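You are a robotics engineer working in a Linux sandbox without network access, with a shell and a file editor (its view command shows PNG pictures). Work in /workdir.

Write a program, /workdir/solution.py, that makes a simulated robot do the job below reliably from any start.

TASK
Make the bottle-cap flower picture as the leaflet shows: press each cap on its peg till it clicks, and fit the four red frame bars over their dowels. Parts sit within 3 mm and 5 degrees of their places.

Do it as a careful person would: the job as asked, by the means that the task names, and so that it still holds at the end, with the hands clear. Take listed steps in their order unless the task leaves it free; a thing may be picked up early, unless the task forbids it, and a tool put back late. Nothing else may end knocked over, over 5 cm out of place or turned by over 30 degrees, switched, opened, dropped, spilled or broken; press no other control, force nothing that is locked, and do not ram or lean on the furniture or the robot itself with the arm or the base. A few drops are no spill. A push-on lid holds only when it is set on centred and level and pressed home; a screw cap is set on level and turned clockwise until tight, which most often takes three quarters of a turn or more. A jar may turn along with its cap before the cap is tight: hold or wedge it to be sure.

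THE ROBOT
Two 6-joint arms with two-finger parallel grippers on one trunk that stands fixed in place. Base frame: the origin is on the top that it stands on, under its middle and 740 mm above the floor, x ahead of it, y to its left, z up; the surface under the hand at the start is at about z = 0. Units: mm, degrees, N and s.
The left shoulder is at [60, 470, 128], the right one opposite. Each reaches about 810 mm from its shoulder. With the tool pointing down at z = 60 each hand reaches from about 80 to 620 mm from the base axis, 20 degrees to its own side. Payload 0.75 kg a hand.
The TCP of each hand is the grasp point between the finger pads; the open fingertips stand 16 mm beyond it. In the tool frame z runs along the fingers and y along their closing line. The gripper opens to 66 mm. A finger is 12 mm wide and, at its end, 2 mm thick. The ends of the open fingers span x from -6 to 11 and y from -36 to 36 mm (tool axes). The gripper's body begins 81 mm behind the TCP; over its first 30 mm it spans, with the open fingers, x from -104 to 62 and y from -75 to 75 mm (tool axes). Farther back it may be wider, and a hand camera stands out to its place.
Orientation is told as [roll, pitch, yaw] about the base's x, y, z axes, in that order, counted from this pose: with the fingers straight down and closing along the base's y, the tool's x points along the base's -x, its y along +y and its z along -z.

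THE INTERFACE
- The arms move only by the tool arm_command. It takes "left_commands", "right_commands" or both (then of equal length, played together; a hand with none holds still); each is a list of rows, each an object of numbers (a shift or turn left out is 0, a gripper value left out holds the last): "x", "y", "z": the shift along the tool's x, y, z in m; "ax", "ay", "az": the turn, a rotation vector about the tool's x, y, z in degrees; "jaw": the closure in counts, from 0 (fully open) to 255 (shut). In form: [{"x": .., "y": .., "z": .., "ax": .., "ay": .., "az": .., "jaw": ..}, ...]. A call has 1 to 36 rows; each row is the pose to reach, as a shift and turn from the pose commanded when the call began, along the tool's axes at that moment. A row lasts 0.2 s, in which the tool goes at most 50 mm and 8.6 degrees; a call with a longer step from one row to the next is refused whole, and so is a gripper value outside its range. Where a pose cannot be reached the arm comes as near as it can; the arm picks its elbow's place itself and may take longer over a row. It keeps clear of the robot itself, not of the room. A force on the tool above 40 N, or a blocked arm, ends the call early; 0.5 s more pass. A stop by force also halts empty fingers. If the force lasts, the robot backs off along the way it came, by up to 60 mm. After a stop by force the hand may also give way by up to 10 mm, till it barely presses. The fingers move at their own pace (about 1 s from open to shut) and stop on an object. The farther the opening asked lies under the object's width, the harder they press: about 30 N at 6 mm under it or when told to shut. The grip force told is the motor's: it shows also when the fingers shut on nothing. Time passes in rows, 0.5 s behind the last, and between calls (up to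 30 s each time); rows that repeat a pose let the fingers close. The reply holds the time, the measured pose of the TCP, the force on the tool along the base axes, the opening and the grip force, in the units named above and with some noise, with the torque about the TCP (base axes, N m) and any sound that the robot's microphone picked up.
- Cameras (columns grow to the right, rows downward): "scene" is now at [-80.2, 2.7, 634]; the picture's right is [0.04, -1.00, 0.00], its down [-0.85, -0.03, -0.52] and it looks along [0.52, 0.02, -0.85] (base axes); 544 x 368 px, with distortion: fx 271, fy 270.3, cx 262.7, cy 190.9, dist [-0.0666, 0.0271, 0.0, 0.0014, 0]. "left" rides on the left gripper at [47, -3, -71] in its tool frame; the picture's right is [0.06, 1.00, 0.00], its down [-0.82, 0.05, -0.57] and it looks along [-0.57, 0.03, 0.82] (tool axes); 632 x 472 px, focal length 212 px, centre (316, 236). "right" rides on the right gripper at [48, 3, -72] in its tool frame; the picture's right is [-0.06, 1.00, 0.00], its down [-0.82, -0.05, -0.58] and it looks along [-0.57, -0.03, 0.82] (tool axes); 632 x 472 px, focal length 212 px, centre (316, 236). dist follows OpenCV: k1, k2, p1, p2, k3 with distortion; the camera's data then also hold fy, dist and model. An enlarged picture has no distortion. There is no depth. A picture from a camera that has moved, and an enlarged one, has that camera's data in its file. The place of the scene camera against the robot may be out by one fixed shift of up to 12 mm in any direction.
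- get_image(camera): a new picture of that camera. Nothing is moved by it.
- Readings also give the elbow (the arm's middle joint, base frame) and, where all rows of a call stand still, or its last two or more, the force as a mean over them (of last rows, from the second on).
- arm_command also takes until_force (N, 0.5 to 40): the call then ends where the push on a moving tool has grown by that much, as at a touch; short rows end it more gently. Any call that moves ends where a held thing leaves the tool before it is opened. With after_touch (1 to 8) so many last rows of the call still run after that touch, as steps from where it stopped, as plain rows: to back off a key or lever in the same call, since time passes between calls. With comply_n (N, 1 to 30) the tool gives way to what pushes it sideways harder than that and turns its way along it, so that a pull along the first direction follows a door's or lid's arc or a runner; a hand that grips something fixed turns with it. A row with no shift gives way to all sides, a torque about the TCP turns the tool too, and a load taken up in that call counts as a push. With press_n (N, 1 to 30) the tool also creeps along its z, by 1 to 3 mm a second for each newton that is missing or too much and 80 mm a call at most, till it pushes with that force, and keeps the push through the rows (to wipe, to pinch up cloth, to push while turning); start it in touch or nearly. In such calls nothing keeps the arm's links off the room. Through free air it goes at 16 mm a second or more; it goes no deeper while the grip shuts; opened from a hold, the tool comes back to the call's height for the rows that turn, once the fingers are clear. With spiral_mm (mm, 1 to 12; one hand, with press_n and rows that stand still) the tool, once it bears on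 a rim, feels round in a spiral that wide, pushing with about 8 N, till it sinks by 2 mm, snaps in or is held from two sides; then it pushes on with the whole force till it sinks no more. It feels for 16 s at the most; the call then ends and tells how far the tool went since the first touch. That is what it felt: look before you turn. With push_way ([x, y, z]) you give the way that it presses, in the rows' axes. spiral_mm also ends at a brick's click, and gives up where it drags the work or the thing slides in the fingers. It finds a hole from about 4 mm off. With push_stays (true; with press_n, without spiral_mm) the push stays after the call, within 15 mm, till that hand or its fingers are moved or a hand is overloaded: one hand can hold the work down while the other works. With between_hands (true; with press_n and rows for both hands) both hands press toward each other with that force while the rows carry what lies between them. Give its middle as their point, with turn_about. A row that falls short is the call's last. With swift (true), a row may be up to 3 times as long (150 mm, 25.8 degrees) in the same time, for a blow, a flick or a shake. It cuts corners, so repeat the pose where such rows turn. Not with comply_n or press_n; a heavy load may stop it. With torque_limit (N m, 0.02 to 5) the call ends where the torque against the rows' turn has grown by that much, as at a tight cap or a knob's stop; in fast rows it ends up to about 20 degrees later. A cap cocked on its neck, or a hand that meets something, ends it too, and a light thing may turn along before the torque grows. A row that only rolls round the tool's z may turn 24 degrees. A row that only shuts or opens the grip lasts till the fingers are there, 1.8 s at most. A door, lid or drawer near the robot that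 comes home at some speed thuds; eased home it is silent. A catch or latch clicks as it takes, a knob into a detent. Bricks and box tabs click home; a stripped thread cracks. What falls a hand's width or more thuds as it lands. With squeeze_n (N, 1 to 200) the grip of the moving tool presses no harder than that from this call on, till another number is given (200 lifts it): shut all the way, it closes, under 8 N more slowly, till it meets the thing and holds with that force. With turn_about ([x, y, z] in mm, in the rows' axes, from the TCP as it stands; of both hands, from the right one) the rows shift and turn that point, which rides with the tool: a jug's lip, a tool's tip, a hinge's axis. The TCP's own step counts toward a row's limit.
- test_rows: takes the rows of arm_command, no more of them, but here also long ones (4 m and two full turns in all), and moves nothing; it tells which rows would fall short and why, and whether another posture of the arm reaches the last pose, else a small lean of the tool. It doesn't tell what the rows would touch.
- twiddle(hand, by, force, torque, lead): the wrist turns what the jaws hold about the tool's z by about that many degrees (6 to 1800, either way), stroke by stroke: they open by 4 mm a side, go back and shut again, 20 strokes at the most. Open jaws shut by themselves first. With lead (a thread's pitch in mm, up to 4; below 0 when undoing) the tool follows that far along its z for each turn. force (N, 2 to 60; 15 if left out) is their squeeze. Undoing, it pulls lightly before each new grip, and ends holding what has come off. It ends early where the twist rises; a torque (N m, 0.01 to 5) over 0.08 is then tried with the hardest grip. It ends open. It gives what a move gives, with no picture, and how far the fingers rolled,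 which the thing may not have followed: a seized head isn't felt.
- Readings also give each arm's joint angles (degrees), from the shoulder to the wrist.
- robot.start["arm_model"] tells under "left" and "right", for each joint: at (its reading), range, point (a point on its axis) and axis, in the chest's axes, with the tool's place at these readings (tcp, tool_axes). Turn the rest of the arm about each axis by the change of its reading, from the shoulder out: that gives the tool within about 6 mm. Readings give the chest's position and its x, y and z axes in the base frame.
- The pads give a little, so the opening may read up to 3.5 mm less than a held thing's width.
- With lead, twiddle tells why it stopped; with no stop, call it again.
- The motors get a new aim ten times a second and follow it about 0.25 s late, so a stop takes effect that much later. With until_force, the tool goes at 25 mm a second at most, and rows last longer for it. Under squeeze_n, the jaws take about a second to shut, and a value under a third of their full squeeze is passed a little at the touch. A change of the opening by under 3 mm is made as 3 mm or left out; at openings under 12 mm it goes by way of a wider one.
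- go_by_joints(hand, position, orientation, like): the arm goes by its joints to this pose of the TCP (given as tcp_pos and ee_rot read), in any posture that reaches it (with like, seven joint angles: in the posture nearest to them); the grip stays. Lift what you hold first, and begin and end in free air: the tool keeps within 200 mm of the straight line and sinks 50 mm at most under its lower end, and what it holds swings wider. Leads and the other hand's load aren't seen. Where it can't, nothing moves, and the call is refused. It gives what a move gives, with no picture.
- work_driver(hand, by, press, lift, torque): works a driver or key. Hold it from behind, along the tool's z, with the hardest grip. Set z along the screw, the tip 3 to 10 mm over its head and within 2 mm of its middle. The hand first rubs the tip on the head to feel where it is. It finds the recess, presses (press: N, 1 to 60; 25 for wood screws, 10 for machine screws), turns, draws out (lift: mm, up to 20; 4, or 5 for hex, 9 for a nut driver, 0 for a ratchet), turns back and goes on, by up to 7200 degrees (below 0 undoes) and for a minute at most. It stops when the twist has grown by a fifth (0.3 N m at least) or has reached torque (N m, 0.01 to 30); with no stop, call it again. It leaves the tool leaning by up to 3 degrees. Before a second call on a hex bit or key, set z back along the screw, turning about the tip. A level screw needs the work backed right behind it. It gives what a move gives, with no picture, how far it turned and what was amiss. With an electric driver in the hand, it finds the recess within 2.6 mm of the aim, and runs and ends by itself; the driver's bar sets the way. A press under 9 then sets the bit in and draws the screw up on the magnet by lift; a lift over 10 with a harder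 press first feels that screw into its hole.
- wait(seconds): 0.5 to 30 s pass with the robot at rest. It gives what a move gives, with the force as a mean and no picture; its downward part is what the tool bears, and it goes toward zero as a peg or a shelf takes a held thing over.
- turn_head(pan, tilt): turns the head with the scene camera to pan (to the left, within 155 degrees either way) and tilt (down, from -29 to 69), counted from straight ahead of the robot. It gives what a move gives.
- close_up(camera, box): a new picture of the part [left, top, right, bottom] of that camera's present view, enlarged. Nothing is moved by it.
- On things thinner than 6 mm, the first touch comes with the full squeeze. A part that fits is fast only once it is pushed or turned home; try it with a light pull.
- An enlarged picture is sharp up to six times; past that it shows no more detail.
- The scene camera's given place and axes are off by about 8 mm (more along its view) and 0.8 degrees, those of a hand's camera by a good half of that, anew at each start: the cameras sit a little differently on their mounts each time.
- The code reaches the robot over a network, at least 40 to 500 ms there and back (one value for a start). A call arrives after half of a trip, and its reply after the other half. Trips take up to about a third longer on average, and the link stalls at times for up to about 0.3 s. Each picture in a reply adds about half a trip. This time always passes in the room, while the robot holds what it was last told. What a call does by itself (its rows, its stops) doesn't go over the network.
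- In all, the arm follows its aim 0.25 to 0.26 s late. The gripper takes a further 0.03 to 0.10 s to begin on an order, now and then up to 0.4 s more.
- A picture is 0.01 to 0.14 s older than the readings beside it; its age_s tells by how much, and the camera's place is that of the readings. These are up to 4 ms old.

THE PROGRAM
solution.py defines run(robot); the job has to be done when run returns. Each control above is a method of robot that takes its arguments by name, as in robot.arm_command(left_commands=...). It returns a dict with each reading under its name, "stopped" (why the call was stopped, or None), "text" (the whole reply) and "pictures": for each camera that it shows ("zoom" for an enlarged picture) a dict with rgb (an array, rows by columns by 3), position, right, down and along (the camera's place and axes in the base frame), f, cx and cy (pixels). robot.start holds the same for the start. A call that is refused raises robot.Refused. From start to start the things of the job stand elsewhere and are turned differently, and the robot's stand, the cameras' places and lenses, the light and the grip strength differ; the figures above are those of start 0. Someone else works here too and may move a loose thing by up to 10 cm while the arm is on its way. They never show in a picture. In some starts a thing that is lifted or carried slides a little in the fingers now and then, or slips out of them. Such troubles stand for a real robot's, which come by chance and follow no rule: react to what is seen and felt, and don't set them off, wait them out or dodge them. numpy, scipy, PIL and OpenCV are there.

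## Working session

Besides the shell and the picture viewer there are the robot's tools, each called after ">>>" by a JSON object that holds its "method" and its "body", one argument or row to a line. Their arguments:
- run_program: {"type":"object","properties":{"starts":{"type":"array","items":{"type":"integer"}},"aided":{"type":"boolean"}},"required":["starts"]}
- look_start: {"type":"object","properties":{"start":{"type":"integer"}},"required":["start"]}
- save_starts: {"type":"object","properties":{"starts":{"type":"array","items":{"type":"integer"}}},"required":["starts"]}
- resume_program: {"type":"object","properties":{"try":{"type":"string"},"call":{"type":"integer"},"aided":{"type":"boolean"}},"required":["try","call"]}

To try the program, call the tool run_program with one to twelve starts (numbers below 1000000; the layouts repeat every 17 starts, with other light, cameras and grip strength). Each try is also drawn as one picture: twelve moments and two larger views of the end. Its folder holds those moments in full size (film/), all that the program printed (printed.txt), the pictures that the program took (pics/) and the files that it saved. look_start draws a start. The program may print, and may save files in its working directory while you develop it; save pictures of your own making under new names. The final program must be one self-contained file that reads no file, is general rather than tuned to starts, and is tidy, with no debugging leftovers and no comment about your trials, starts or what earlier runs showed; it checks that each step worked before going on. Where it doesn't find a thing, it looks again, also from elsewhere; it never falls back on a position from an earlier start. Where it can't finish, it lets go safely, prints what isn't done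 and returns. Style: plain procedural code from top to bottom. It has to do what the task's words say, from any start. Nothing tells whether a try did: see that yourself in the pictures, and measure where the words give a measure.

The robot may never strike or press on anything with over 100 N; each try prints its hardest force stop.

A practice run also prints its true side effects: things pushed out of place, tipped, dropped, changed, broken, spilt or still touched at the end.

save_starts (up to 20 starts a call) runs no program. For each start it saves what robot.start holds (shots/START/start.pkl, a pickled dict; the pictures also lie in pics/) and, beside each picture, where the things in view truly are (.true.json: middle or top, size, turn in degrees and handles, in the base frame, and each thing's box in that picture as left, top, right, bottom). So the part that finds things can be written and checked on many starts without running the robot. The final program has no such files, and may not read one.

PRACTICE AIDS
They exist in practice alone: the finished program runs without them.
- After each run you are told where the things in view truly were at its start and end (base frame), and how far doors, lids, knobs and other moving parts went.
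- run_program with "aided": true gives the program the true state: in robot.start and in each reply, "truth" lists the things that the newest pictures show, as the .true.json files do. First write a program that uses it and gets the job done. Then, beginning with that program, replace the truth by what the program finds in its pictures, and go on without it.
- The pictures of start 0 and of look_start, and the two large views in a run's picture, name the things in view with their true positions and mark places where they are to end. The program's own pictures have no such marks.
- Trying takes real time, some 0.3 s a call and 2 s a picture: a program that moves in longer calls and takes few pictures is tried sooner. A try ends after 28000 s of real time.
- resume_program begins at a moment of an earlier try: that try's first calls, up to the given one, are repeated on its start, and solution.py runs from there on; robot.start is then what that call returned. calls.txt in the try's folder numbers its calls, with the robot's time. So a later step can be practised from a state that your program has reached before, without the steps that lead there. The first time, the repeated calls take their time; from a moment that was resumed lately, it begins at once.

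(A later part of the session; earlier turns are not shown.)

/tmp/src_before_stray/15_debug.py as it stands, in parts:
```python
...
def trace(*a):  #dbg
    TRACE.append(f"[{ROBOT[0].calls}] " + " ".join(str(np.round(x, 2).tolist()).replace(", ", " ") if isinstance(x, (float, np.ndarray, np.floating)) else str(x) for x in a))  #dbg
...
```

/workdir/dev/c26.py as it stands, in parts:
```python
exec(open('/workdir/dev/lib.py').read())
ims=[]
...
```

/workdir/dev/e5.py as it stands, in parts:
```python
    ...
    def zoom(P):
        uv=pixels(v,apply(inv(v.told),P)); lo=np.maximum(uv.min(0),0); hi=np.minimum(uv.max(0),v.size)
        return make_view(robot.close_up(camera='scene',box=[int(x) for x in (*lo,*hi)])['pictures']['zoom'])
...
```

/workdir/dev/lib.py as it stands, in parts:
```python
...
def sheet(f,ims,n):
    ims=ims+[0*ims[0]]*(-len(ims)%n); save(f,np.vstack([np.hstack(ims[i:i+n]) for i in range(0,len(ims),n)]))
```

>>> {"method": "run_program", "body": {
  "starts": [27,30,32,34,35,36,37,38,39,40,41,42]
}}

```text
start 27: the program ran to its end; ended at 1221 s after 753 calls; force stops 0; side effects: none; picture: runs/026_start27/film.png
truly, at the start (base frame, mm): long frame bar middle [336.0, 191.0, 7.0], turned 5.0 degrees; long frame bar middle [373.0, -209.0, 7.0], turned 0.0 degrees; short frame bar middle [291.0, 448.0, 7.0], turned 173.0 degrees; short frame bar middle [207.0, -302.0, 7.0], turned -23.0 degrees; yellow bottle cap middle [583.0, -306.0, 7.0], turned -127.0 degrees; yellow bottle cap middle [513.0, 417.0, 7.0], turned 5.0 degrees; violet bottle cap middle [222.0, -400.0, 7.0], turned 152.0 degrees; violet bottle cap middle [216.0, 278.0, 7.0], turned 46.0 degrees; violet bottle cap middle [401.0, 305.0, 7.0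], turned 95.0 degrees; violet bottle cap middle [467.0, -511.0, 7.0], turned 143.0 degrees; violet bottle cap middle [318.0, -464.0, 7.0], turned -116.0 degrees; white bottle cap middle [384.0, -411.0, 7.0], turned -169.0 degrees; white bottle cap middle [512.0, -350.0, 7.0], turned -173.0 degrees; white bottle cap middle [444.0, 252.0, 7.0], turned 81.0 degrees; white bottle cap middle [328.0, 368.0, 7.0], turned -133.0 degrees; white bottle cap middle [258.0, 393.0, 7.0], turned 66.0 degrees
truly, at the end (base frame, mm): long frame bar middle [237.0, -19.0, 22.0], turned -90.0 degrees; long frame bar middle [449.0, -17.0, 22.0], turned 90.0 degrees; short frame bar middle [342.0, 134.0, 22.0], turned -180.0 degrees; short frame bar middle [344.0, -169.0, 22.0], turned 0.0 degrees; yellow bottle cap middle [377.0, -69.0, 22.0], turned -129.0 degrees; yellow bottle cap middle [373.0, 57.0, 22.0], turned -39.0 degrees; violet bottle cap middle [302.0, -130.0, 22.0], turned -176.0 degrees; violet bottle cap middle [410.0, 63.0, 22.0], turned 74.0 degrees; violet bottle cap middle [391.0, 23.0, 22.0], turned 48.0 degrees; violet bottle cap middle [346.0, 29.0, 22.0], turned -173.0 degrees; violet bottle cap middle [378.0, 94.0, 22.0], turned -30.0 degrees; white bottle cap middle [383.0, -107.0, 22.0], turned -100.0 degrees; white bottle cap middle [415.0, -76.0, 22.0], turned -167.0 degrees; white bottle cap middle [343.0, -86.0, 22.0], turned 90.0 degrees; white bottle cap middle [351.0, -42.0, 22.0], turned -175.0 degrees; white bottle cap middle [303.0, -10.0, 22.0], turned 27.0 degrees
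94 Setback: the yellow part is not where it lay
The picture is finished.
cpu 17

start 30: the program ran to its end; ended at 1236 s after 711 calls; force stops 0; side effects: none; picture: runs/026_start30/film.png
truly, at the start (base frame, mm): long frame bar middle [182.0, 243.0, 7.0], turned -1.0 degrees; long frame bar middle [303.0, -161.0, 7.0], turned 2.0 degrees; short frame bar middle [309.0, 335.0, 7.0], turned -13.0 degrees; short frame bar middle [355.0, -202.0, 7.0], turned 0.0 degrees; yellow bottle cap middle [60.0, -166.0, 7.0], turned -108.0 degrees; yellow bottle cap middle [199.0, 508.0, 7.0], turned 101.0 degrees; violet bottle cap middle [394.0, -371.0, 7.0], turned -141.0 degrees; violet bottle cap middle [453.0, 180.0, 7.0], turned -149.0 degrees; violet bottle cap middle [398.0, 451.0, 7.0], turned 6.0 degrees; violet bottle cap middle [180.0, -278.0, 7.0], turned -102.0 degrees; violet bottle cap middle [451.0, -361.0, 7.0], turned 106.0 degrees; white bottle cap middle [441.0, -25.0, 7.0], turned 158.0 degrees; white bottle cap middle [251.0, -400.0, 7.0], turned 5.0 degrees; white bottle cap middle [450.0, 470.0, 7.0], turned 131.0 degrees; white bottle cap middle [293.0, 518.0, 7.0], turned -13.0 degrees; white bottle cap middle [208.0, 396.0, 7.0], turned 179.0 degrees
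truly, at the end (base frame, mm): long frame bar middle [399.0, 34.0, 22.0], turned -90.0 degrees; long frame bar middle [187.0, 35.0, 22.0], turned 90.0 degrees; short frame bar middle [294.0, 185.0, 22.0], turned 0.0 degrees; short frame bar middle [293.0, -116.0, 22.0], turned 0.0 degrees; yellow bottle cap middle [327.0, -17.0, 22.0], turned -108.0 degrees; yellow bottle cap middle [323.0, 109.0, 22.0], turned 66.0 degrees; violet bottle cap middle [329.0, 146.0, 22.0], turned -148.0 degrees; violet bottle cap middle [341.0, 75.0, 22.0], turned -161.0 degrees; violet bottle cap middle [361.0, 115.0, 22.0], turned -14.0 degrees; violet bottle cap middle [251.0, -77.0, 22.0], turned -100.0 degrees; violet bottle cap middle [297.0, 81.0, 22.0], turned 140.0 degrees; white bottle cap middle [333.0, -55.0, 22.0], turned -145.0 degrees; white bottle cap middle [365.0, -24.0, 22.0], turned 10.0 degrees; white bottle cap middle [253.0, 43.0, 22.0], turned 161.0 degrees; white bottle cap middle [301.0, 10.0, 22.0], turned -92.0 degrees; white bottle cap middle [345.0, 16.0, 22.0], turned 130.0 degrees
152 Setback: the violet part is not where it lay
The picture is finished.
cpu 18

start 32: the program ran to its end; ended at 1129 s after 751 calls; force stops 0; side effects: none; picture: runs/026_start32/film.png
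truly, at the start (base frame, mm): long frame bar middle [370.0, 243.0, 7.0], turned -1.0 degrees; long frame bar middle [336.0, -158.0, 7.0], turned 3.0 degrees; short frame bar middle [376.0, 330.0, 7.0], turned -10.0 degrees; short frame bar middle [410.0, -229.0, 7.0], turned 2.0 degrees; yellow bottle cap middle [187.0, -359.0, 7.0], turned -20.0 degrees; yellow bottle cap middle [511.0, 346.0, 7.0], turned -85.0 degrees; violet bottle cap middle [546.0, -262.0, 7.0], turned 59.0 degrees; violet bottle cap middle [423.0, 416.0, 7.0], turned -174.0 degrees; violet bottle cap middle [239.0, 333.0, 7.0], turned -156.0 degrees; violet bottle cap middle [178.0, 18.0, 7.0], turned -177.0 degrees; violet bottle cap middle [510.0, -76.0, 7.0], turned -148.0 degrees; white bottle cap middle [322.0, -293.0, 7.0], turned -26.0 degrees; white bottle cap middle [619.0, -217.0, 7.0], turned 145.0 degrees; white bottle cap middle [335.0, 495.0, 7.0], turned 43.0 degrees; white bottle cap middle [486.0, 457.0, 7.0], turned 133.0 degrees; white bottle cap middle [271.0, 499.0, 7.0], turned 130.0 degrees
truly, at the end (base frame, mm): long frame bar middle [450.0, 35.0, 22.0], turned -90.0 degrees; long frame bar middle [238.0, 36.0, 22.0], turned 90.0 degrees; short frame bar middle [344.0, 187.0, 22.0], turned 0.0 degrees; short frame bar middle [344.0, -115.0, 22.0], turned 0.0 degrees; yellow bottle cap middle [378.0, -16.0, 22.0], turned 22.0 degrees; yellow bottle cap middle [374.0, 110.0, 22.0], turned -126.0 degrees; violet bottle cap middle [379.0, 147.0, 22.0], turned 80.0 degrees; violet bottle cap middle [392.0, 76.0, 22.0], turned 123.0 degrees; violet bottle cap middle [411.0, 116.0, 22.0], turned -143.0 degrees; violet bottle cap middle [347.0, 83.0, 22.0], turned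 -87.0 degrees; violet bottle cap middle [340.0, 127.0, 22.0], turned -142.0 degrees; white bottle cap middle [415.0, -23.0, 22.0], turned -39.0 degrees; white bottle cap middle [304.0, 44.0, 22.0], turned 134.0 degrees; white bottle cap middle [351.0, 11.0, 22.0], turned -15.0 degrees; white bottle cap middle [383.0, -54.0, 22.0], turned 87.0 degrees; white bottle cap middle [396.0, 17.0, 22.0], turned 70.0 degrees
572 Setback: the left arm fell short (stopped in row 7 (left hand): the held t)
The picture is finished.
cpu 19

start 34: the program ran to its end; ended at 1185 s after 701 calls; force stops 0; side effects: none; picture: runs/026_start34/film.png
truly, at the start (base frame, mm): long frame bar middle [376.0, 195.0, 7.0], turned -1.0 degrees; long frame bar middle [320.0, -280.0, 7.0], turned -1.0 degrees; short frame bar middle [418.0, 377.0, 7.0], turned 97.0 degrees; short frame bar middle [400.0, -327.0, 7.0], turned -3.0 degrees; yellow bottle cap middle [406.0, -430.0, 7.0], turned -97.0 degrees; yellow bottle cap middle [506.0, 290.0, 7.0], turned -109.0 degrees; violet bottle cap middle [318.0, -427.0, 7.0], turned -2.0 degrees; violet bottle cap middle [222.0, 270.0, 7.0], turned 40.0 degrees; violet bottle cap middle [285.0, 250.0, 7.0], turned -93.0 degrees; violet bottle cap middle [340.0, -499.0, 7.0], turned -58.0 degrees; violet bottle cap middle [117.0, -327.0, 7.0], turned 17.0 degrees; white bottle cap middle [475.0, -222.0, 7.0], turned -1.0 degrees; white bottle cap middle [625.0, -354.0, 7.0], turned 30.0 degrees; white bottle cap middle [344.0, 310.0, 7.0], turned -132.0 degrees; white bottle cap middle [475.0, 479.0, 7.0], turned -78.0 degrees; white bottle cap middle [506.0, 77.0, 7.0], turned 180.0 degrees
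truly, at the end (base frame, mm): long frame bar middle [238.0, -16.0, 22.0], turned -90.0 degrees; long frame bar middle [450.0, -16.0, 22.0], turned 90.0 degrees; short frame bar middle [343.0, 136.0, 22.0], turned -180.0 degrees; short frame bar middle [344.0, -166.0, 22.0], turned 0.0 degrees; yellow bottle cap middle [378.0, -67.0, 22.0], turned -57.0 degrees; yellow bottle cap middle [374.0, 59.0, 22.0], turned -86.0 degrees; violet bottle cap middle [379.0, 96.0, 22.0], turned -3.0 degrees; violet bottle cap middle [411.0, 65.0, 22.0], turned 70.0 degrees; violet bottle cap middle [392.0, 25.0, 22.0], turned -116.0 degrees; violet bottle cap middle [340.0, 75.0, 22.0], turned -19.0 degrees; violet bottle cap middle [302.0, -127.0, 22.0], turned 7.0 degrees; white bottle cap middle [416.0, -74.0, 22.0], turned -56.0 degrees; white bottle cap middle [384.0, -105.0, 22.0], turned 93.0 degrees; white bottle cap middle [352.0, -40.0, 22.0], turned -165.0 degrees; white bottle cap middle [396.0, -34.0, 22.0], turned -166.0 degrees; white bottle cap middle [344.0, -84.0, 22.0], turned -159.0 degrees
The picture is finished.
cpu 17

start 35: the program ran to its end; ended at 1156 s after 714 calls; force stops 0; side effects: none; picture: runs/026_start35/film.png
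truly, at the start (base frame, mm): long frame bar middle [350.0, 185.0, 7.0], turned -2.0 degrees; long frame bar middle [389.0, -233.0, 7.0], turned 1.0 degrees; short frame bar middle [371.0, 323.0, 7.0], turned -177.0 degrees; short frame bar middle [387.0, -315.0, 7.0], turned -12.0 degrees; yellow bottle cap middle [182.0, -197.0, 7.0], turned 154.0 degrees; yellow bottle cap middle [290.0, 272.0, 7.0], turned 174.0 degrees; violet bottle cap middle [573.0, -307.0, 7.0], turned -73.0 degrees; violet bottle cap middle [322.0, 376.0, 7.0], turned -133.0 degrees; violet bottle cap middle [232.0, 273.0, 7.0], turned 115.0 degrees; violet bottle cap middle [300.0, -477.0, 7.0], turned -133.0 degrees; violet bottle cap middle [602.0, -397.0, 7.0], turned 87.0 degrees; white bottle cap middle [368.0, -452.0, 7.0], turned -60.0 degrees; white bottle cap middle [447.0, -470.0, 7.0], turned 75.0 degrees; white bottle cap middle [491.0, 438.0, 7.0], turned -95.0 degrees; white bottle cap middle [372.0, 240.0, 7.0], turned -32.0 degrees; white bottle cap middle [472.0, 254.0, 7.0], turned -126.0 degrees
truly, at the end (base frame, mm): long frame bar middle [237.0, -13.0, 22.0], turned -90.0 degrees; long frame bar middle [449.0, -14.0, 22.0], turned 90.0 degrees; short frame bar middle [343.0, 137.0, 22.0], turned 180.0 degrees; short frame bar middle [342.0, -164.0, 22.0], turned 0.0 degrees; yellow bottle cap middle [376.0, -66.0, 22.0], turned 130.0 degrees; yellow bottle cap middle [373.0, 60.0, 22.0], turned 163.0 degrees; violet bottle cap middle [378.0, 98.0, 22.0], turned -45.0 degrees; violet bottle cap middle [391.0, 27.0, 22.0], turned 175.0 degrees; violet bottle cap middle [410.0, 67.0, 22.0], turned 138.0 degrees; violet bottle cap middle [346.0, 33.0, 22.0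], turned -96.0 degrees; violet bottle cap middle [339.0, 77.0, 22.0], turned 106.0 degrees; white bottle cap middle [414.0, -73.0, 22.0], turned -37.0 degrees; white bottle cap middle [381.0, -104.0, 22.0], turned 145.0 degrees; white bottle cap middle [303.0, -6.0, 22.0], turned -72.0 degrees; white bottle cap middle [394.0, -32.0, 22.0], turned -84.0 degrees; white bottle cap middle [350.0, -38.0, 22.0], turned -155.0 degrees
The picture is finished.
cpu 17

start 36: the program ran to its end; ended at 1139 s after 709 calls; force stops 0; side effects: none; picture: runs/026_start36/film.png
truly, at the start (base frame, mm): long frame bar middle [314.0, 245.0, 7.0], turned 4.0 degrees; long frame bar middle [261.0, -160.0, 7.0], turned -180.0 degrees; short frame bar middle [316.0, 306.0, 7.0], turned -3.0 degrees; short frame bar middle [229.0, -209.0, 7.0], turned 3.0 degrees; yellow bottle cap middle [231.0, -270.0, 7.0], turned 74.0 degrees; yellow bottle cap middle [298.0, 377.0, 7.0], turned 88.0 degrees; violet bottle cap middle [493.0, -225.0, 7.0], turned 117.0 degrees; violet bottle cap middle [462.0, 342.0, 7.0], turned -106.0 degrees; violet bottle cap middle [394.0, 404.0, 7.0], turned 59.0 degrees; violet bottle cap middle [166.0, -356.0, 7.0], turned -28.0 degrees; violet bottle cap middle [189.0, -451.0, 7.0], turned 96.0 degrees; white bottle cap middle [417.0, -448.0, 7.0], turned 146.0 degrees; white bottle cap middle [466.0, -152.0, 7.0], turned 22.0 degrees; white bottle cap middle [180.0, 362.0, 7.0], turned 95.0 degrees; white bottle cap middle [332.0, 436.0, 7.0], turned -88.0 degrees; white bottle cap middle [241.0, 441.0, 7.0], turned -28.0 degrees
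truly, at the end (base frame, mm): long frame bar middle [399.0, 36.0, 22.0], turned -90.0 degrees; long frame bar middle [187.0, 36.0, 22.0], turned -90.0 degrees; short frame bar middle [293.0, 187.0, 22.0], turned 0.0 degrees; short frame bar middle [293.0, -115.0, 22.0], turned 0.0 degrees; yellow bottle cap middle [327.0, -16.0, 22.0], turned 111.0 degrees; yellow bottle cap middle [323.0, 110.0, 22.0], turned 23.0 degrees; violet bottle cap middle [341.0, 76.0, 22.0], turned 170.0 degrees; violet bottle cap middle [289.0, 127.0, 22.0], turned -151.0 degrees; violet bottle cap middle [361.0, 116.0, 22.0], turned 41.0 degrees; violet bottle cap middle [328.0, 147.0, 22.0], turned -77.0 degrees; violet bottle cap middle [251.0, -76.0, 22.0], turned 148.0 degrees; white bottle cap middle [364.0, -23.0, 22.0], turned 172.0 degrees; white bottle cap middle [332.0, -54.0, 22.0], turned -3.0 degrees; white bottle cap middle [253.0, 44.0, 22.0], turned 72.0 degrees; white bottle cap middle [293.0, -33.0, 22.0], turned -95.0 degrees; white bottle cap middle [301.0, 11.0, 22.0], turned -92.0 degrees
The picture is finished.
cpu 18

start 37: the program ran to its end; ended at 1179 s after 730 calls; force stops 0; side effects: none; picture: runs/026_start37/film.png
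truly, at the start (base frame, mm): long frame bar middle [389.0, 253.0, 7.0], turned -1.0 degrees; long frame bar middle [382.0, -181.0, 7.0], turned -3.0 degrees; short frame bar middle [301.0, 329.0, 7.0], turned -7.0 degrees; short frame bar middle [492.0, -300.0, 7.0], turned 170.0 degrees; yellow bottle cap middle [199.0, -271.0, 7.0], turned -150.0 degrees; yellow bottle cap middle [354.0, 503.0, 7.0], turned -69.0 degrees; violet bottle cap middle [191.0, -456.0, 7.0], turned -71.0 degrees; violet bottle cap middle [476.0, 344.0, 7.0], turned -164.0 degrees; violet bottle cap middle [391.0, 400.0, 7.0], turned 70.0 degrees; violet bottle cap middle [550.0, -385.0, 7.0], turned 143.0 degrees; violet bottle cap middle [400.0, -234.0, 7.0], turned 78.0 degrees; white bottle cap middle [343.0, -316.0, 7.0], turned 76.0 degrees; white bottle cap middle [373.0, -491.0, 7.0], turned 61.0 degrees; white bottle cap middle [466.0, 507.0, 7.0], turned 131.0 degrees; white bottle cap middle [509.0, 188.0, 7.0], turned 123.0 degrees; white bottle cap middle [440.0, 561.0, 7.0], turned 177.0 degrees
truly, at the end (base frame, mm): long frame bar middle [449.0, 37.0, 22.0], turned -89.0 degrees; long frame bar middle [237.0, 36.0, 22.0], turned 90.0 degrees; short frame bar middle [342.0, 187.0, 22.0], turned 0.0 degrees; short frame bar middle [344.0, -115.0, 22.0], turned -179.0 degrees; yellow bottle cap middle [377.0, -16.0, 22.0], turned -142.0 degrees; yellow bottle cap middle [373.0, 110.0, 22.0], turned -116.0 degrees; violet bottle cap middle [302.0, -76.0, 22.0], turned 3.0 degrees; violet bottle cap middle [391.0, 77.0, 22.0], turned -159.0 degrees; violet bottle cap middle [410.0, 117.0, 22.0], turned 63.0 degrees; violet bottle cap middle [338.0, 127.0, 22.0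], turned -162.0 degrees; violet bottle cap middle [346.0, 83.0, 22.0], turned 105.0 degrees; white bottle cap middle [415.0, -22.0, 22.0], turned 77.0 degrees; white bottle cap middle [383.0, -53.0, 22.0], turned -154.0 degrees; white bottle cap middle [343.0, -33.0, 22.0], turned 104.0 degrees; white bottle cap middle [303.0, 44.0, 22.0], turned 76.0 degrees; white bottle cap middle [395.0, 18.0, 22.0], turned 40.0 degrees
The picture is finished.
cpu 17

start 38: the program ran to its end; ended at 1083 s after 730 calls; force stops 0; side effects: none; picture: runs/026_start38/film.png
truly, at the start (base frame, mm): long frame bar middle [389.0, 203.0, 7.0], turned -1.0 degrees; long frame bar middle [366.0, -216.0, 7.0], turned 6.0 degrees; short frame bar middle [356.0, 250.0, 7.0], turned 1.0 degrees; short frame bar middle [231.0, -313.0, 7.0], turned 175.0 degrees; yellow bottle cap middle [199.0, -370.0, 7.0], turned 119.0 degrees; yellow bottle cap middle [337.0, 435.0, 7.0], turned 58.0 degrees; violet bottle cap middle [515.0, -379.0, 7.0], turned 44.0 degrees; violet bottle cap middle [454.0, 309.0, 7.0], turned 94.0 degrees; violet bottle cap middle [425.0, 463.0, 7.0], turned 93.0 degrees; violet bottle cap middle [370.0, -468.0, 7.0], turned 167.0 degrees; violet bottle cap middle [448.0, -450.0, 7.0], turned 6.0 degrees; white bottle cap middle [455.0, -298.0, 7.0], turned 8.0 degrees; white bottle cap middle [445.0, -514.0, 7.0], turned -117.0 degrees; white bottle cap middle [228.0, 305.0, 7.0], turned -63.0 degrees; white bottle cap middle [406.0, 380.0, 7.0], turned 132.0 degrees; white bottle cap middle [509.0, 287.0, 7.0], turned -1.0 degrees
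truly, at the end (base frame, mm): long frame bar middle [237.0, -14.0, 22.0], turned -90.0 degrees; long frame bar middle [449.0, -13.0, 22.0], turned 90.0 degrees; short frame bar middle [342.0, 138.0, 22.0], turned 0.0 degrees; short frame bar middle [343.0, -165.0, 22.0], turned -180.0 degrees; yellow bottle cap middle [377.0, -65.0, 22.0], turned 173.0 degrees; yellow bottle cap middle [373.0, 61.0, 22.0], turned 12.0 degrees; violet bottle cap middle [339.0, 77.0, 22.0], turned 40.0 degrees; violet bottle cap middle [391.0, 27.0, 22.0], turned 39.0 degrees; violet bottle cap middle [410.0, 67.0, 22.0], turned 73.0 degrees; violet bottle cap middle [347.0, 33.0, 22.0], turned -160.0 degrees; violet bottle cap middle [378.0, 98.0, 22.0], turned 58.0 degrees; white bottle cap middle [415.0, -72.0, 22.0], turned 3.0 degrees; white bottle cap middle [383.0, -103.0, 22.0], turned -42.0 degrees; white bottle cap middle [351.0, -38.0, 22.0], turned -82.0 degrees; white bottle cap middle [395.0, -32.0, 22.0], turned 66.0 degrees; white bottle cap middle [343.0, -82.0, 22.0], turned -2.0 degrees
The picture is finished.
cpu 16

start 39: the program ran to its end; ended at 1150 s after 668 calls; force stops 0; side effects: none; picture: runs/026_start39/film.png
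truly, at the start (base frame, mm): long frame bar middle [288.0, 192.0, 7.0], turned 7.0 degrees; long frame bar middle [329.0, -207.0, 7.0], turned -180.0 degrees; short frame bar middle [297.0, 274.0, 7.0], turned -16.0 degrees; short frame bar middle [393.0, -354.0, 7.0], turned -92.0 degrees; yellow bottle cap middle [234.0, -432.0, 7.0], turned -161.0 degrees; yellow bottle cap middle [381.0, 480.0, 7.0], turned 36.0 degrees; violet bottle cap middle [301.0, -329.0, 7.0], turned 123.0 degrees; violet bottle cap middle [453.0, 335.0, 7.0], turned 123.0 degrees; violet bottle cap middle [454.0, 277.0, 7.0], turned -38.0 degrees; violet bottle cap middle [497.0, -429.0, 7.0], turned -3.0 degrees; violet bottle cap middle [335.0, -393.0, 7.0], turned 62.0 degrees; white bottle cap middle [463.0, -300.0, 7.0], turned 178.0 degrees; white bottle cap middle [364.0, -534.0, 7.0], turned -27.0 degrees; white bottle cap middle [305.0, 392.0, 7.0], turned 173.0 degrees; white bottle cap middle [240.0, 353.0, 7.0], turned -86.0 degrees; white bottle cap middle [470.0, 386.0, 7.0], turned 96.0 degrees
truly, at the end (base frame, mm): long frame bar middle [237.0, -15.0, 22.0], turned -90.0 degrees; long frame bar middle [450.0, -15.0, 22.0], turned -90.0 degrees; short frame bar middle [343.0, 136.0, 22.0], turned 0.0 degrees; short frame bar middle [344.0, -166.0, 22.0], turned -180.0 degrees; yellow bottle cap middle [377.0, -67.0, 22.0], turned -130.0 degrees; yellow bottle cap middle [373.0, 59.0, 22.0], turned -10.0 degrees; violet bottle cap middle [302.0, -128.0, 22.0], turned 139.0 degrees; violet bottle cap middle [411.0, 65.0, 22.0], turned 114.0 degrees; violet bottle cap middle [391.0, 25.0, 22.0], turned -89.0 degrees; violet bottle cap middle [378.0, 96.0, 22.0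], turned 45.0 degrees; violet bottle cap middle [347.0, 31.0, 22.0], turned 81.0 degrees; white bottle cap middle [415.0, -74.0, 22.0], turned -179.0 degrees; white bottle cap middle [383.0, -105.0, 22.0], turned 135.0 degrees; white bottle cap middle [351.0, -40.0, 22.0], turned 132.0 degrees; white bottle cap middle [303.0, -8.0, 22.0], turned -106.0 degrees; white bottle cap middle [343.0, -84.0, 22.0], turned 86.0 degrees
The picture is finished.
cpu 16

start 40: the program ran to its end; ended at 1191 s after 737 calls; force stops 0; side effects: none; picture: runs/026_start40/film.png
truly, at the start (base frame, mm): long frame bar middle [356.0, 186.0, 7.0], turned 3.0 degrees; long frame bar middle [325.0, -227.0, 7.0], turned 8.0 degrees; short frame bar middle [386.0, 274.0, 7.0], turned -175.0 degrees; short frame bar middle [355.0, -292.0, 7.0], turned -1.0 degrees; yellow bottle cap middle [474.0, -375.0, 7.0], turned 111.0 degrees; yellow bottle cap middle [231.0, 462.0, 7.0], turned -101.0 degrees; violet bottle cap middle [201.0, -480.0, 7.0], turned 150.0 degrees; violet bottle cap middle [454.0, 449.0, 7.0], turned -169.0 degrees; violet bottle cap middle [498.0, 93.0, 7.0], turned -54.0 degrees; violet bottle cap middle [101.0, -314.0, 7.0], turned -39.0 degrees; violet bottle cap middle [264.0, -357.0, 7.0], turned -19.0 degrees; white bottle cap middle [561.0, -388.0, 7.0], turned -106.0 degrees; white bottle cap middle [527.0, -321.0, 7.0], turned 160.0 degrees; white bottle cap middle [438.0, 349.0, 7.0], turned -51.0 degrees; white bottle cap middle [382.0, 329.0, 7.0], turned 136.0 degrees; white bottle cap middle [369.0, 438.0, 7.0], turned 133.0 degrees
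truly, at the end (base frame, mm): long frame bar middle [239.0, -16.0, 22.0], turned -90.0 degrees; long frame bar middle [451.0, -15.0, 22.0], turned 90.0 degrees; short frame bar middle [344.0, 136.0, 22.0], turned -180.0 degrees; short frame bar middle [346.0, -166.0, 22.0], turned 0.0 degrees; yellow bottle cap middle [379.0, -67.0, 22.0], turned 147.0 degrees; yellow bottle cap middle [375.0, 59.0, 22.0], turned 169.0 degrees; violet bottle cap middle [304.0, -128.0, 22.0], turned -149.0 degrees; violet bottle cap middle [412.0, 65.0, 22.0], turned 168.0 degrees; violet bottle cap middle [393.0, 25.0, 22.0], turned -39.0 degrees; violet bottle cap middle [380.0, 96.0, 22.0], turned -13.0 degrees; violet bottle cap middle [340.0, 75.0, 22.0], turned -91.0 degrees; white bottle cap middle [417.0, -74.0, 22.0], turned -96.0 degrees; white bottle cap middle [385.0, -105.0, 22.0], turned -117.0 degrees; white bottle cap middle [345.0, -84.0, 22.0], turned -68.0 degrees; white bottle cap middle [397.0, -34.0, 22.0], turned 72.0 degrees; white bottle cap middle [353.0, -40.0, 22.0], turned 77.0 degrees
The picture is finished.
cpu 17

start 41: the program ran to its end; ended at 1194 s after 697 calls; force stops 0; side effects: none; picture: runs/026_start41/film.png
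truly, at the start (base frame, mm): long frame bar middle [150.0, 193.0, 7.0], turned -2.0 degrees; long frame bar middle [226.0, -226.0, 7.0], turned -4.0 degrees; short frame bar middle [159.0, 268.0, 7.0], turned -3.0 degrees; short frame bar middle [236.0, -373.0, 7.0], turned 69.0 degrees; yellow bottle cap middle [66.0, -293.0, 7.0], turned -172.0 degrees; yellow bottle cap middle [248.0, 512.0, 7.0], turned 12.0 degrees; violet bottle cap middle [465.0, -386.0, 7.0], turned -73.0 degrees; violet bottle cap middle [230.0, 313.0, 7.0], turned -6.0 degrees; violet bottle cap middle [299.0, 249.0, 7.0], turned 107.0 degrees; violet bottle cap middle [412.0, -168.0, 7.0], turned 115.0 degrees; violet bottle cap middle [482.0, -300.0, 7.0], turned 13.0 degrees; white bottle cap middle [307.0, -520.0, 7.0], turned 74.0 degrees; white bottle cap middle [399.0, -329.0, 7.0], turned -19.0 degrees; white bottle cap middle [282.0, 403.0, 7.0], turned -124.0 degrees; white bottle cap middle [108.0, 326.0, 7.0], turned 175.0 degrees; white bottle cap middle [394.0, 276.0, 7.0], turned 78.0 degrees
truly, at the end (base frame, mm): long frame bar middle [137.0, -14.0, 22.0], turned -90.0 degrees; long frame bar middle [350.0, -15.0, 22.0], turned 90.0 degrees; short frame bar middle [245.0, 136.0, 22.0], turned 0.0 degrees; short frame bar middle [242.0, -166.0, 22.0], turned 0.0 degrees; yellow bottle cap middle [277.0, -67.0, 22.0], turned -174.0 degrees; yellow bottle cap middle [274.0, 59.0, 22.0], turned -58.0 degrees; violet bottle cap middle [247.0, 32.0, 22.0], turned -49.0 degrees; violet bottle cap middle [291.0, 25.0, 22.0], turned -27.0 degrees; violet bottle cap middle [311.0, 65.0, 22.0], turned 147.0 degrees; violet bottle cap middle [240.0, 76.0, 22.0], turned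 145.0 degrees; violet bottle cap middle [279.0, 97.0, 22.0], turned -4.0 degrees; white bottle cap middle [282.0, -105.0, 22.0], turned 143.0 degrees; white bottle cap middle [314.0, -74.0, 22.0], turned -22.0 degrees; white bottle cap middle [251.0, -40.0, 22.0], turned 177.0 degrees; white bottle cap middle [295.0, -34.0, 22.0], turned -68.0 degrees; white bottle cap middle [243.0, -84.0, 22.0], turned -16.0 degrees
130 Setback: the violet part is not where it lay
The picture is finished.
cpu 19

start 42: the program ran to its end; ended at 1144 s after 738 calls; force stops 0; side effects: none; picture: runs/026_start42/film.png
truly, at the start (base frame, mm): long frame bar middle [375.0, 206.0, 7.0], turned -1.0 degrees; long frame bar middle [352.0, -213.0, 7.0], turned -5.0 degrees; short frame bar middle [366.0, 254.0, 7.0], turned -6.0 degrees; short frame bar middle [265.0, -288.0, 7.0], turned 175.0 degrees; yellow bottle cap middle [478.0, -313.0, 7.0], turned 88.0 degrees; yellow bottle cap middle [371.0, 434.0, 7.0], turned 6.0 degrees; violet bottle cap middle [599.0, -375.0, 7.0], turned 48.0 degrees; violet bottle cap middle [391.0, 322.0, 7.0], turned -20.0 degrees; violet bottle cap middle [503.0, 376.0, 7.0], turned 45.0 degrees; violet bottle cap middle [204.0, -490.0, 7.0], turned -153.0 degrees; violet bottle cap middle [398.0, -456.0, 7.0], turned -75.0 degrees; white bottle cap middle [143.0, -56.0, 7.0], turned -48.0 degrees; white bottle cap middle [311.0, -373.0, 7.0], turned 132.0 degrees; white bottle cap middle [494.0, 276.0, 7.0], turned -92.0 degrees; white bottle cap middle [317.0, 460.0, 7.0], turned -52.0 degrees; white bottle cap middle [308.0, 405.0, 7.0], turned 112.0 degrees
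truly, at the end (base frame, mm): long frame bar middle [237.0, -17.0, 22.0], turned -90.0 degrees; long frame bar middle [450.0, -15.0, 22.0], turned 90.0 degrees; short frame bar middle [342.0, 134.0, 22.0], turned 0.0 degrees; short frame bar middle [345.0, -167.0, 22.0], turned -180.0 degrees; yellow bottle cap middle [378.0, -68.0, 22.0], turned 121.0 degrees; yellow bottle cap middle [373.0, 58.0, 22.0], turned -36.0 degrees; violet bottle cap middle [338.0, 74.0, 22.0], turned 67.0 degrees; violet bottle cap middle [410.0, 65.0, 22.0], turned -18.0 degrees; violet bottle cap middle [391.0, 24.0, 22.0], turned 63.0 degrees; violet bottle cap middle [302.0, -129.0, 22.0], turned -103.0 degrees; violet bottle cap middle [346.0, 30.0, 22.0], turned -30.0 degrees; white bottle cap middle [415.0, -74.0, 22.0], turned -100.0 degrees; white bottle cap middle [383.0, -106.0, 22.0], turned 178.0 degrees; white bottle cap middle [344.0, -85.0, 22.0], turned -110.0 degrees; white bottle cap middle [303.0, -9.0, 22.0], turned -105.0 degrees; white bottle cap middle [395.0, -34.0, 22.0], turned 72.0 degrees
The picture is finished.
cpu 16
```

```bash
cd /workdir && cat > dev/finals.py <<'EOF'
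exec(open('/workdir/dev/lib.py').read())
ims=[]
for run in sorted(glob.glob(sys.argv[1]),key=lambda r:int(r.split('start')[1])):
    f=sorted(glob.glob(run+'/pics/*zoom.png'),key=lambda f:int(f.split('/')[-1].split('_')[0]))[-1]
    im=np.ascontiguousarray(cv2.resize(cv2.imread(f)[:,:,::-1],(320,230),interpolation=cv2.INTER_AREA))
    cv2.putText(im,run.split('start')[1],(3,225),0,0.6,(255,255,0),2); ims.append(im)
sheet('v/b.png',ims,4)
EOF
python dev/finals.py 'runs/026_*'; awk -F'[][]' '$2>=568 && $2<=584' runs/026_start32/trace.txt | grep -v "^left_\|^right_" | cut -c1-140; cat dev/bars.py | head -30; python dev/bars.py '026_*' | tail -15; python dev/snaps2.py 'runs/026_*' | tail -8
```

```text
[569] take long left miss 0.66 [0.4 0.17 0.6 0.11 -0.02 -0.18]
[571] width 16.9
[572] STOP t: 858.7
[572] SETBACK the left arm fell short (stopped in row 7 (left hand): the held t)
[580] parts [0, 0, 0, 2, 2] [] missing [0, 0, 0, 0, 0]
[580] PLAN long None 5.15 5.15
[580]  plan left False [363.9 250.92 0.0 0.0 0.0 -1.25] [-19.82 0.0 20.65 0.0 170.01 0.0] [443.36 40.94 15.0 -0.0 -0.0 -90.2]
[582] locate long [1.0 0.67 0.94] [-0.87 -0.54 -0.47 0.0 0.13 -0.07]
import re,sys,glob,numpy as np,collections
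C=collections.defaultdict(list)
for r in sorted(sum([glob.glob('/workdir/runs/'+a) for a in sys.argv[1:]],[])):
    T=open(r+'/trace.txt').read()
    for b in re.split(r'(?=\[\d+\] (?:PLAN|FETCH))',T):
        m=re.match(r'\[(\d+)\] PLAN (\w+)',b)
        if m and 'settled' in b: C[m.group(2) if m.group(2) in('long','short') else 'cap'].append((b.count('settled'),b.count('wiggle')))
for k,v in C.items(): print(k,sorted(collections.Counter(v).items()))
cap [((1, 0), 148), ((1, 1), 19), ((2, 1), 1)]
long [((1, 0), 5), ((1, 1), 11), ((2, 1), 1), ((2, 2), 2), ((4, 3), 4), ((4, 4), 1)]
short [((1, 0), 17), ((1, 1), 6), ((2, 1), 1)]
0 cols: lean share loadz table-at takez npress lastN z0 zend force tries snapTraceback (most recent call last):
  File "/workdir/dev/snaps2.py", line 14, in <module>
    print(len(A),'cols: lean share loadz table-at takez npress lastN z0 zend force tries snap'); print(np.percentile(A,[0,2,10,50,90,98,100],axis=0))
                                                                                                       ~~~~~~~~~~~~~^^^^^^^^^^^^^^^^^^^^^^^^^^^^^^^^
    return _quantile_unchecked(
        a, q, axis, out, overwrite_input, method, keepdims, weights)
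    return _ureduce(a,
                    func=_quantile_ureduce_func,
    ...<5 lines>...
                    overwrite_input=overwrite_input,
                    method=method)
    r = func(a, **kwargs)
    result = _quantile(arr,
                       quantiles=q,
    ...<2 lines>...
                       out=out,
                       weights=wgt)
    slices_having_nans = np.isnan(arr[-1, ...])
                                  ~~~^^^^^^^^^
IndexError: index -1 is out of bounds for axis 0 with size 0
```

View /workdir/v/b.png

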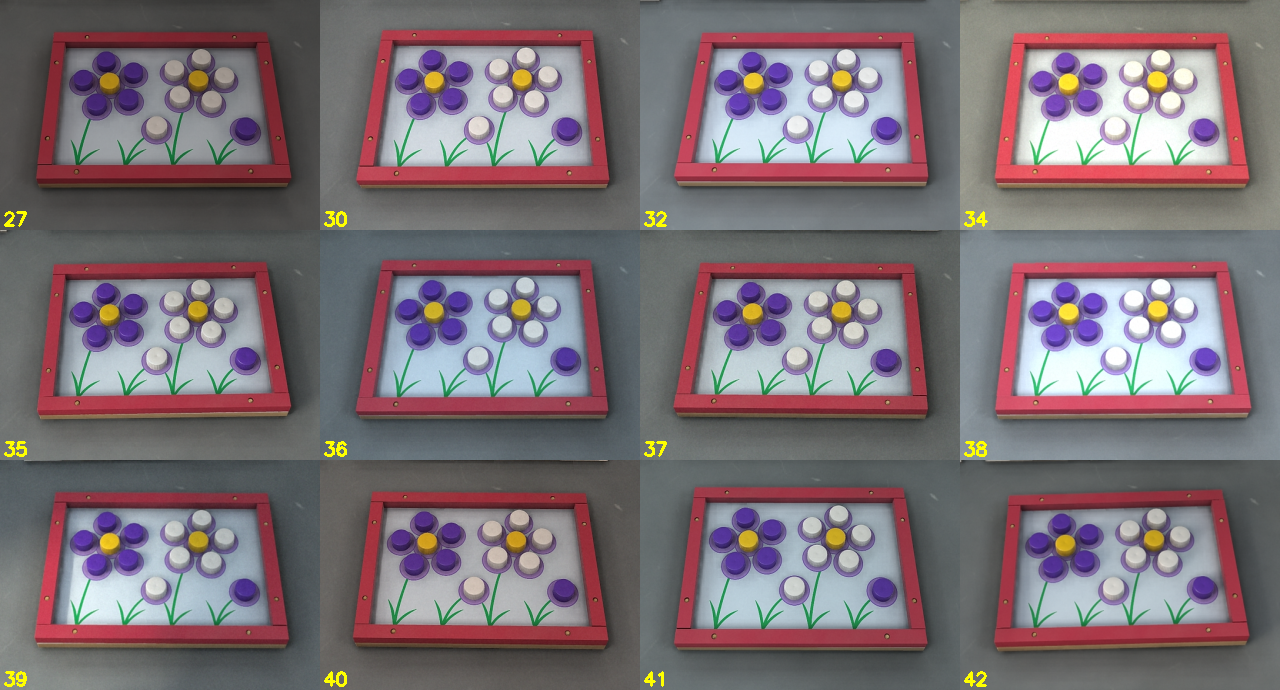

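```bash
cd /workdir && grep -A16 "\[572\] STOP" runs/026_start32/trace.txt | tr '\n' ' ' | cut -c1-600; echo; cat > dev/bars2.py <<'EOF'
import re,sys,glob,numpy as np
def arr(s): return np.array([float(v) for v in s.split()])
for r in sorted(sum([glob.glob('/workdir/runs/'+a) for a in sys.argv[2:]],[])):
    T=open(r+'/trace.txt').read()
    for b in re.split(r'(?=\[\d+\] (?:PLAN|FETCH))',T):
        m=re.match(r'\[(\d+)\] PLAN (\w+)',b)
        if not(m and 'settled' in b and m.group(2)==sys.argv[1]): continue
        p=re.search(r'plan (\w+) \w+ \[(.*?)\] \[(.*?)\] \[(.*?)\]',b); hold=arr(p.group(3)); end=arr(p.group(4))
        loads=[arr(x) for x in re.findall(r'load \[.*?\] \[(.*?)\]',b)]; sh=re.findall(r'load \[(.*?)\]',b)[0]
        low=[arr(x) for x in re.findall(r'lower 0 \[(.*?)\]',b)][-1]; n=b.count('settled')
        nud=[0,0,1.5,-1.5,0,0][n-1]
        print(r.split('/')[-1].replace('_start',' '),m.group(1),p.group(1)[0],'x%d'%end[0],'yaw%4d'%end[5],'hold %3d %3d'%(hold[0],180-abs(hold[4]) if hold[4]>0 else -(180+hold[4])),'n',n,'w',b.count('wiggle'),'seat %.1f %.1f'%(low[0]-(110 if sys.argv[1]=='long' else 60)+nud,low[1]),'load',sh,'|',np.round(loads[0][:3],1).tolist())
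EOF
python dev/bars2.py long '026_*' '022_*'
```

```text
[572] STOP t: 858.7 left_tcp_pos: [366.6, 244.7, 63.0] left_ee_rot: [0.2, -9.0, -1.8] left_force: [0.1, 0.1, 0.1] left_moment: [-0.07, -0.05, -0.05] left_width: 0.0 left_finger_force: 22.9 left_joint angles: [39.2, 7.9, 0.0, 113.7, -7.1, 51.7, 41.5] left_elbow: [137.1, 406.9, 417.1] right_tcp_pos: [306.4, -507.8, 238.6] right_ee_rot: [-0.2, -0.7, -2.6] right_force: [1.7, -0.3, 1.3] right_moment: [0.02, 0.1,  [0.1 0.1 0.1] [572] SETBACK the left arm fell short (stopped in row 7 (left hand): the held t) [580] parts [0, 0, 0, 2, 2] [] missing [0, 0, 0, 0, 0] [580] PLAN long None 5.15 5.15 [580]  

022 17 801 r x456 yaw  90 hold  -5  29 n 1 w 0 seat -0.2 -0.2 load 0.71 1.0 0.25 | [0.0, -0.0, -0.8]
022 17 834 l x244 yaw -89 hold   3   0 n 1 w 1 seat 0.2 0.3 load 0.98 1.0 1.0 | [0.1, 0.1, -0.3]
022 18 569 r x448 yaw  89 hold  -2  19 n 1 w 0 seat -0.5 0.5 load 0.81 0.0 0.83 | [-0.0, -0.1, -0.6]
022 18 604 l x236 yaw -90 hold   3   0 n 1 w 0 seat -1.1 0.1 load 0.98 1.0 1.0 | [0.1, 0.1, -0.8]
022 19 580 l x385 yaw -90 hold   3   0 n 1 w 0 seat 0.3 -0.1 load 0.83 1.0 1.0 | [0.2, 0.1, -0.1]
022 19 622 r x174 yaw  89 hold   3   0 n 1 w 1 seat -0.0 -0.5 load 0.91 1.0 1.0 | [-0.0, 0.2, -0.3]
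022 20 585 l x463 yaw -89 hold  -2  19 n 1 w 1 seat -0.6 0.4 load 0.81 0.0 0.75 | [0.1, 0.1, -0.9]
022 20 628 r x252 yaw  90 hold   3   0 n 1 w 1 seat -0.9 0.1 load 0.98 0.0 1.0 | [0.1, 0.0, -1.3]
022 21 539 r x449 yaw  90 hold  -2  19 n 1 w 1 seat -0.2 -0.4 load 0.75 1.0 0.88 | [0.2, 0.1, -0.5]
022 21 576 l x238 yaw -89 hold   3   0 n 1 w 0 seat -0.7 -0.0 load 0.95 0.0 1.0 | [0.2, 0.1, -0.8]
022 24 551 r x341 yaw  90 hold   3   0 n 1 w 1 seat -0.8 -0.7 load 0.99 1.0 1.0 | [0.3, -0.3, -1.2]
022 24 587 l x130 yaw -89 hold   3   0 n 1 w 0 seat 0.1 -0.3 load 0.96 1.0 1.0 | [-0.1, -0.0, -0.6]
022 25 540 r x445 yaw  89 hold  -2  19 n 1 w 0 seat -0.1 -0.8 load 0.75 1.0 0.79 | [0.1, 0.0, -1.1]
022 25 581 l x233 yaw -90 hold   3   0 n 1 w 1 seat -0.7 -0.1 load 0.97 0.0 1.0 | [0.0, 0.0, -0.1]
022 26 543 l x405 yaw -89 hold   3   0 n 1 w 1 seat -0.1 0.3 load 0.87 1.0 1.0 | [0.1, -0.1, -1.0]
022 26 576 r x190 yaw  89 hold   3   0 n 1 w 0 seat 0.3 0.5 load 0.98 1.0 1.0 | [0.1, -0.0, -0.7]
022 28 510 r x383 yaw  90 hold   3   0 n 1 w 1 seat -1.8 -0.1 load 0.84 1.0 0.96 | [0.2, -0.0, -1.1]
022 28 547 l x170 yaw -89 hold   3   0 n 1 w 1 seat 0.0 -0.1 load 0.99 1.0 1.0 | [0.1, 0.0, -0.4]
022 29 528 r x435 yaw  90 hold  -2  19 n 1 w 0 seat -1.3 -0.4 load 0.8 1.0 0.79 | [0.1, -0.0, -1.1]
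022 29 570 l x223 yaw -89 hold   3   0 n 1 w 0 seat -0.4 0.2 load 0.97 1.0 1.0 | [0.3, -0.0, -0.1]
022 31 554 r x455 yaw  91 hold  -2  19 n 4 w 4 seat -1.7 0.2 load 0.77 1.0 0.83 | [0.1, -0.1, -1.0]
022 31 643 l x243 yaw -88 hold   3   0 n 1 w 1 seat 1.6 0.4 load 0.91 0.0 1.0 | [0.2, 0.4, -1.9]
022 33 542 r x462 yaw  90 hold  -2  19 n 4 w 3 seat -1.0 -0.3 load 0.82 1.0 0.71 | [0.1, -0.0, -0.3]
022 33 614 l x250 yaw -89 hold   3   0 n 1 w 0 seat -0.8 0.3 load 0.96 1.0 1.0 | [0.2, -0.2, -0.7]
026 27 588 r x441 yaw  90 hold  -2  19 n 1 w 1 seat -0.8 0.4 load 0.79 1.0 0.83 | [0.2, -0.2, -0.4]
026 27 624 l x230 yaw -89 hold   3   0 n 1 w 1 seat 0.5 0.1 load 0.99 0.0 1.0 | [0.1, 0.1, -0.7]
026 30 558 l x399 yaw -89 hold   3   0 n 1 w 1 seat -0.5 0.3 load 0.81 1.0 0.96 | [-0.3, 0.1, -2.0]
026 30 591 r x188 yaw  90 hold   3   0 n 1 w 1 seat 0.4 0.1 load 0.98 1.0 0.75 | [0.1, -0.0, -1.1]
026 32 580 l x443 yaw -90 hold -19   9 n 1 w 0 seat -0.8 -0.1 load 0.83 0.0 1.0 | [0.1, 0.1, -1.2]
026 32 619 r x231 yaw  89 hold   3   0 n 4 w 3 seat -1.5 -0.1 load 0.95 1.0 0.96 | [0.1, 0.1, -1.4]
026 34 513 r x456 yaw  89 hold  -2  19 n 4 w 3 seat -2.2 0.3 load 0.81 1.0 0.96 | [0.1, -0.0, -0.6]
026 34 589 l x244 yaw -90 hold   3   0 n 1 w 1 seat 0.4 -0.7 load 0.98 1.0 1.0 | [0.1, 0.0, -0.3]
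026 35 536 r x450 yaw  90 hold  -2  19 n 4 w 3 seat -1.0 -0.1 load 0.8 0.17 0.75 | [0.1, -0.2, -1.1]
026 35 608 l x238 yaw -89 hold   3   0 n 1 w 1 seat 0.7 0.6 load 0.98 1.0 1.0 | [0.3, 0.1, -0.6]
026 36 552 l x381 yaw -90 hold   3   0 n 1 w 1 seat -2.0 -1.0 load 0.81 1.0 1.0 | [0.2, 0.1, -1.9]
026 36 588 r x169 yaw  89 hold   3   0 n 1 w 1 seat -0.2 0.2 load 0.99 1.0 1.0 | [0.2, -0.1, -0.2]
026 37 561 l x461 yaw -90 hold  -2  19 n 1 w 0 seat -1.0 -0.4 load 0.77 0.0 0.92 | [0.0, -0.1, -0.9]
026 37 602 r x250 yaw  89 hold   3   0 n 2 w 2 seat -1.1 0.2 load 0.94 0.0 0.75 | [0.1, 0.1, -1.5]
026 38 556 r x441 yaw  90 hold  -2  19 n 2 w 2 seat -0.4 -0.3 load 0.73 1.0 0.96 | [0.1, -0.1, -0.8]
026 38 605 l x230 yaw -89 hold   3   0 n 2 w 1 seat -1.2 0.4 load 0.96 1.0 1.0 | [0.2, -0.1, -1.1]
026 39 522 r x441 yaw  89 hold  -2  19 n 1 w 1 seat 0.1 -0.7 load 0.87 1.0 0.79 | [0.0, -0.0, -0.3]
026 39 556 l x229 yaw -90 hold   3   0 n 1 w 0 seat -0.2 0.4 load 0.97 1.0 1.0 | [-0.1, 0.1, -1.7]
026 40 560 r x449 yaw  89 hold  -2  19 n 4 w 3 seat -1.2 -0.1 load 0.76 1.0 0.67 | [-0.2, -0.2, -1.2]
026 40 635 l x237 yaw -90 hold   3   0 n 1 w 0 seat -0.6 -0.4 load 0.98 1.0 1.0 | [0.1, 0.1, -0.2]
026 41 558 r x345 yaw  90 hold   3   0 n 1 w 1 seat -0.4 0.1 load 0.99 1.0 1.0 | [0.2, -0.1, -1.3]
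026 41 590 l x134 yaw -90 hold   3   0 n 1 w 0 seat -0.8 -0.1 load 0.96 1.0 1.0 | [-0.1, 0.1, -0.6]
026 42 552 r x444 yaw  90 hold  -2  19 n 4 w 4 seat -1.8 -0.5 load 0.76 1.0 0.67 | [0.2, 0.0, -1.6]
026 42 627 l x232 yaw -89 hold   3   0 n 1 w 1 seat -0.9 -0.6 load 0.97 0.0 1.0 | [0.1, 0.1, -0.5]
```

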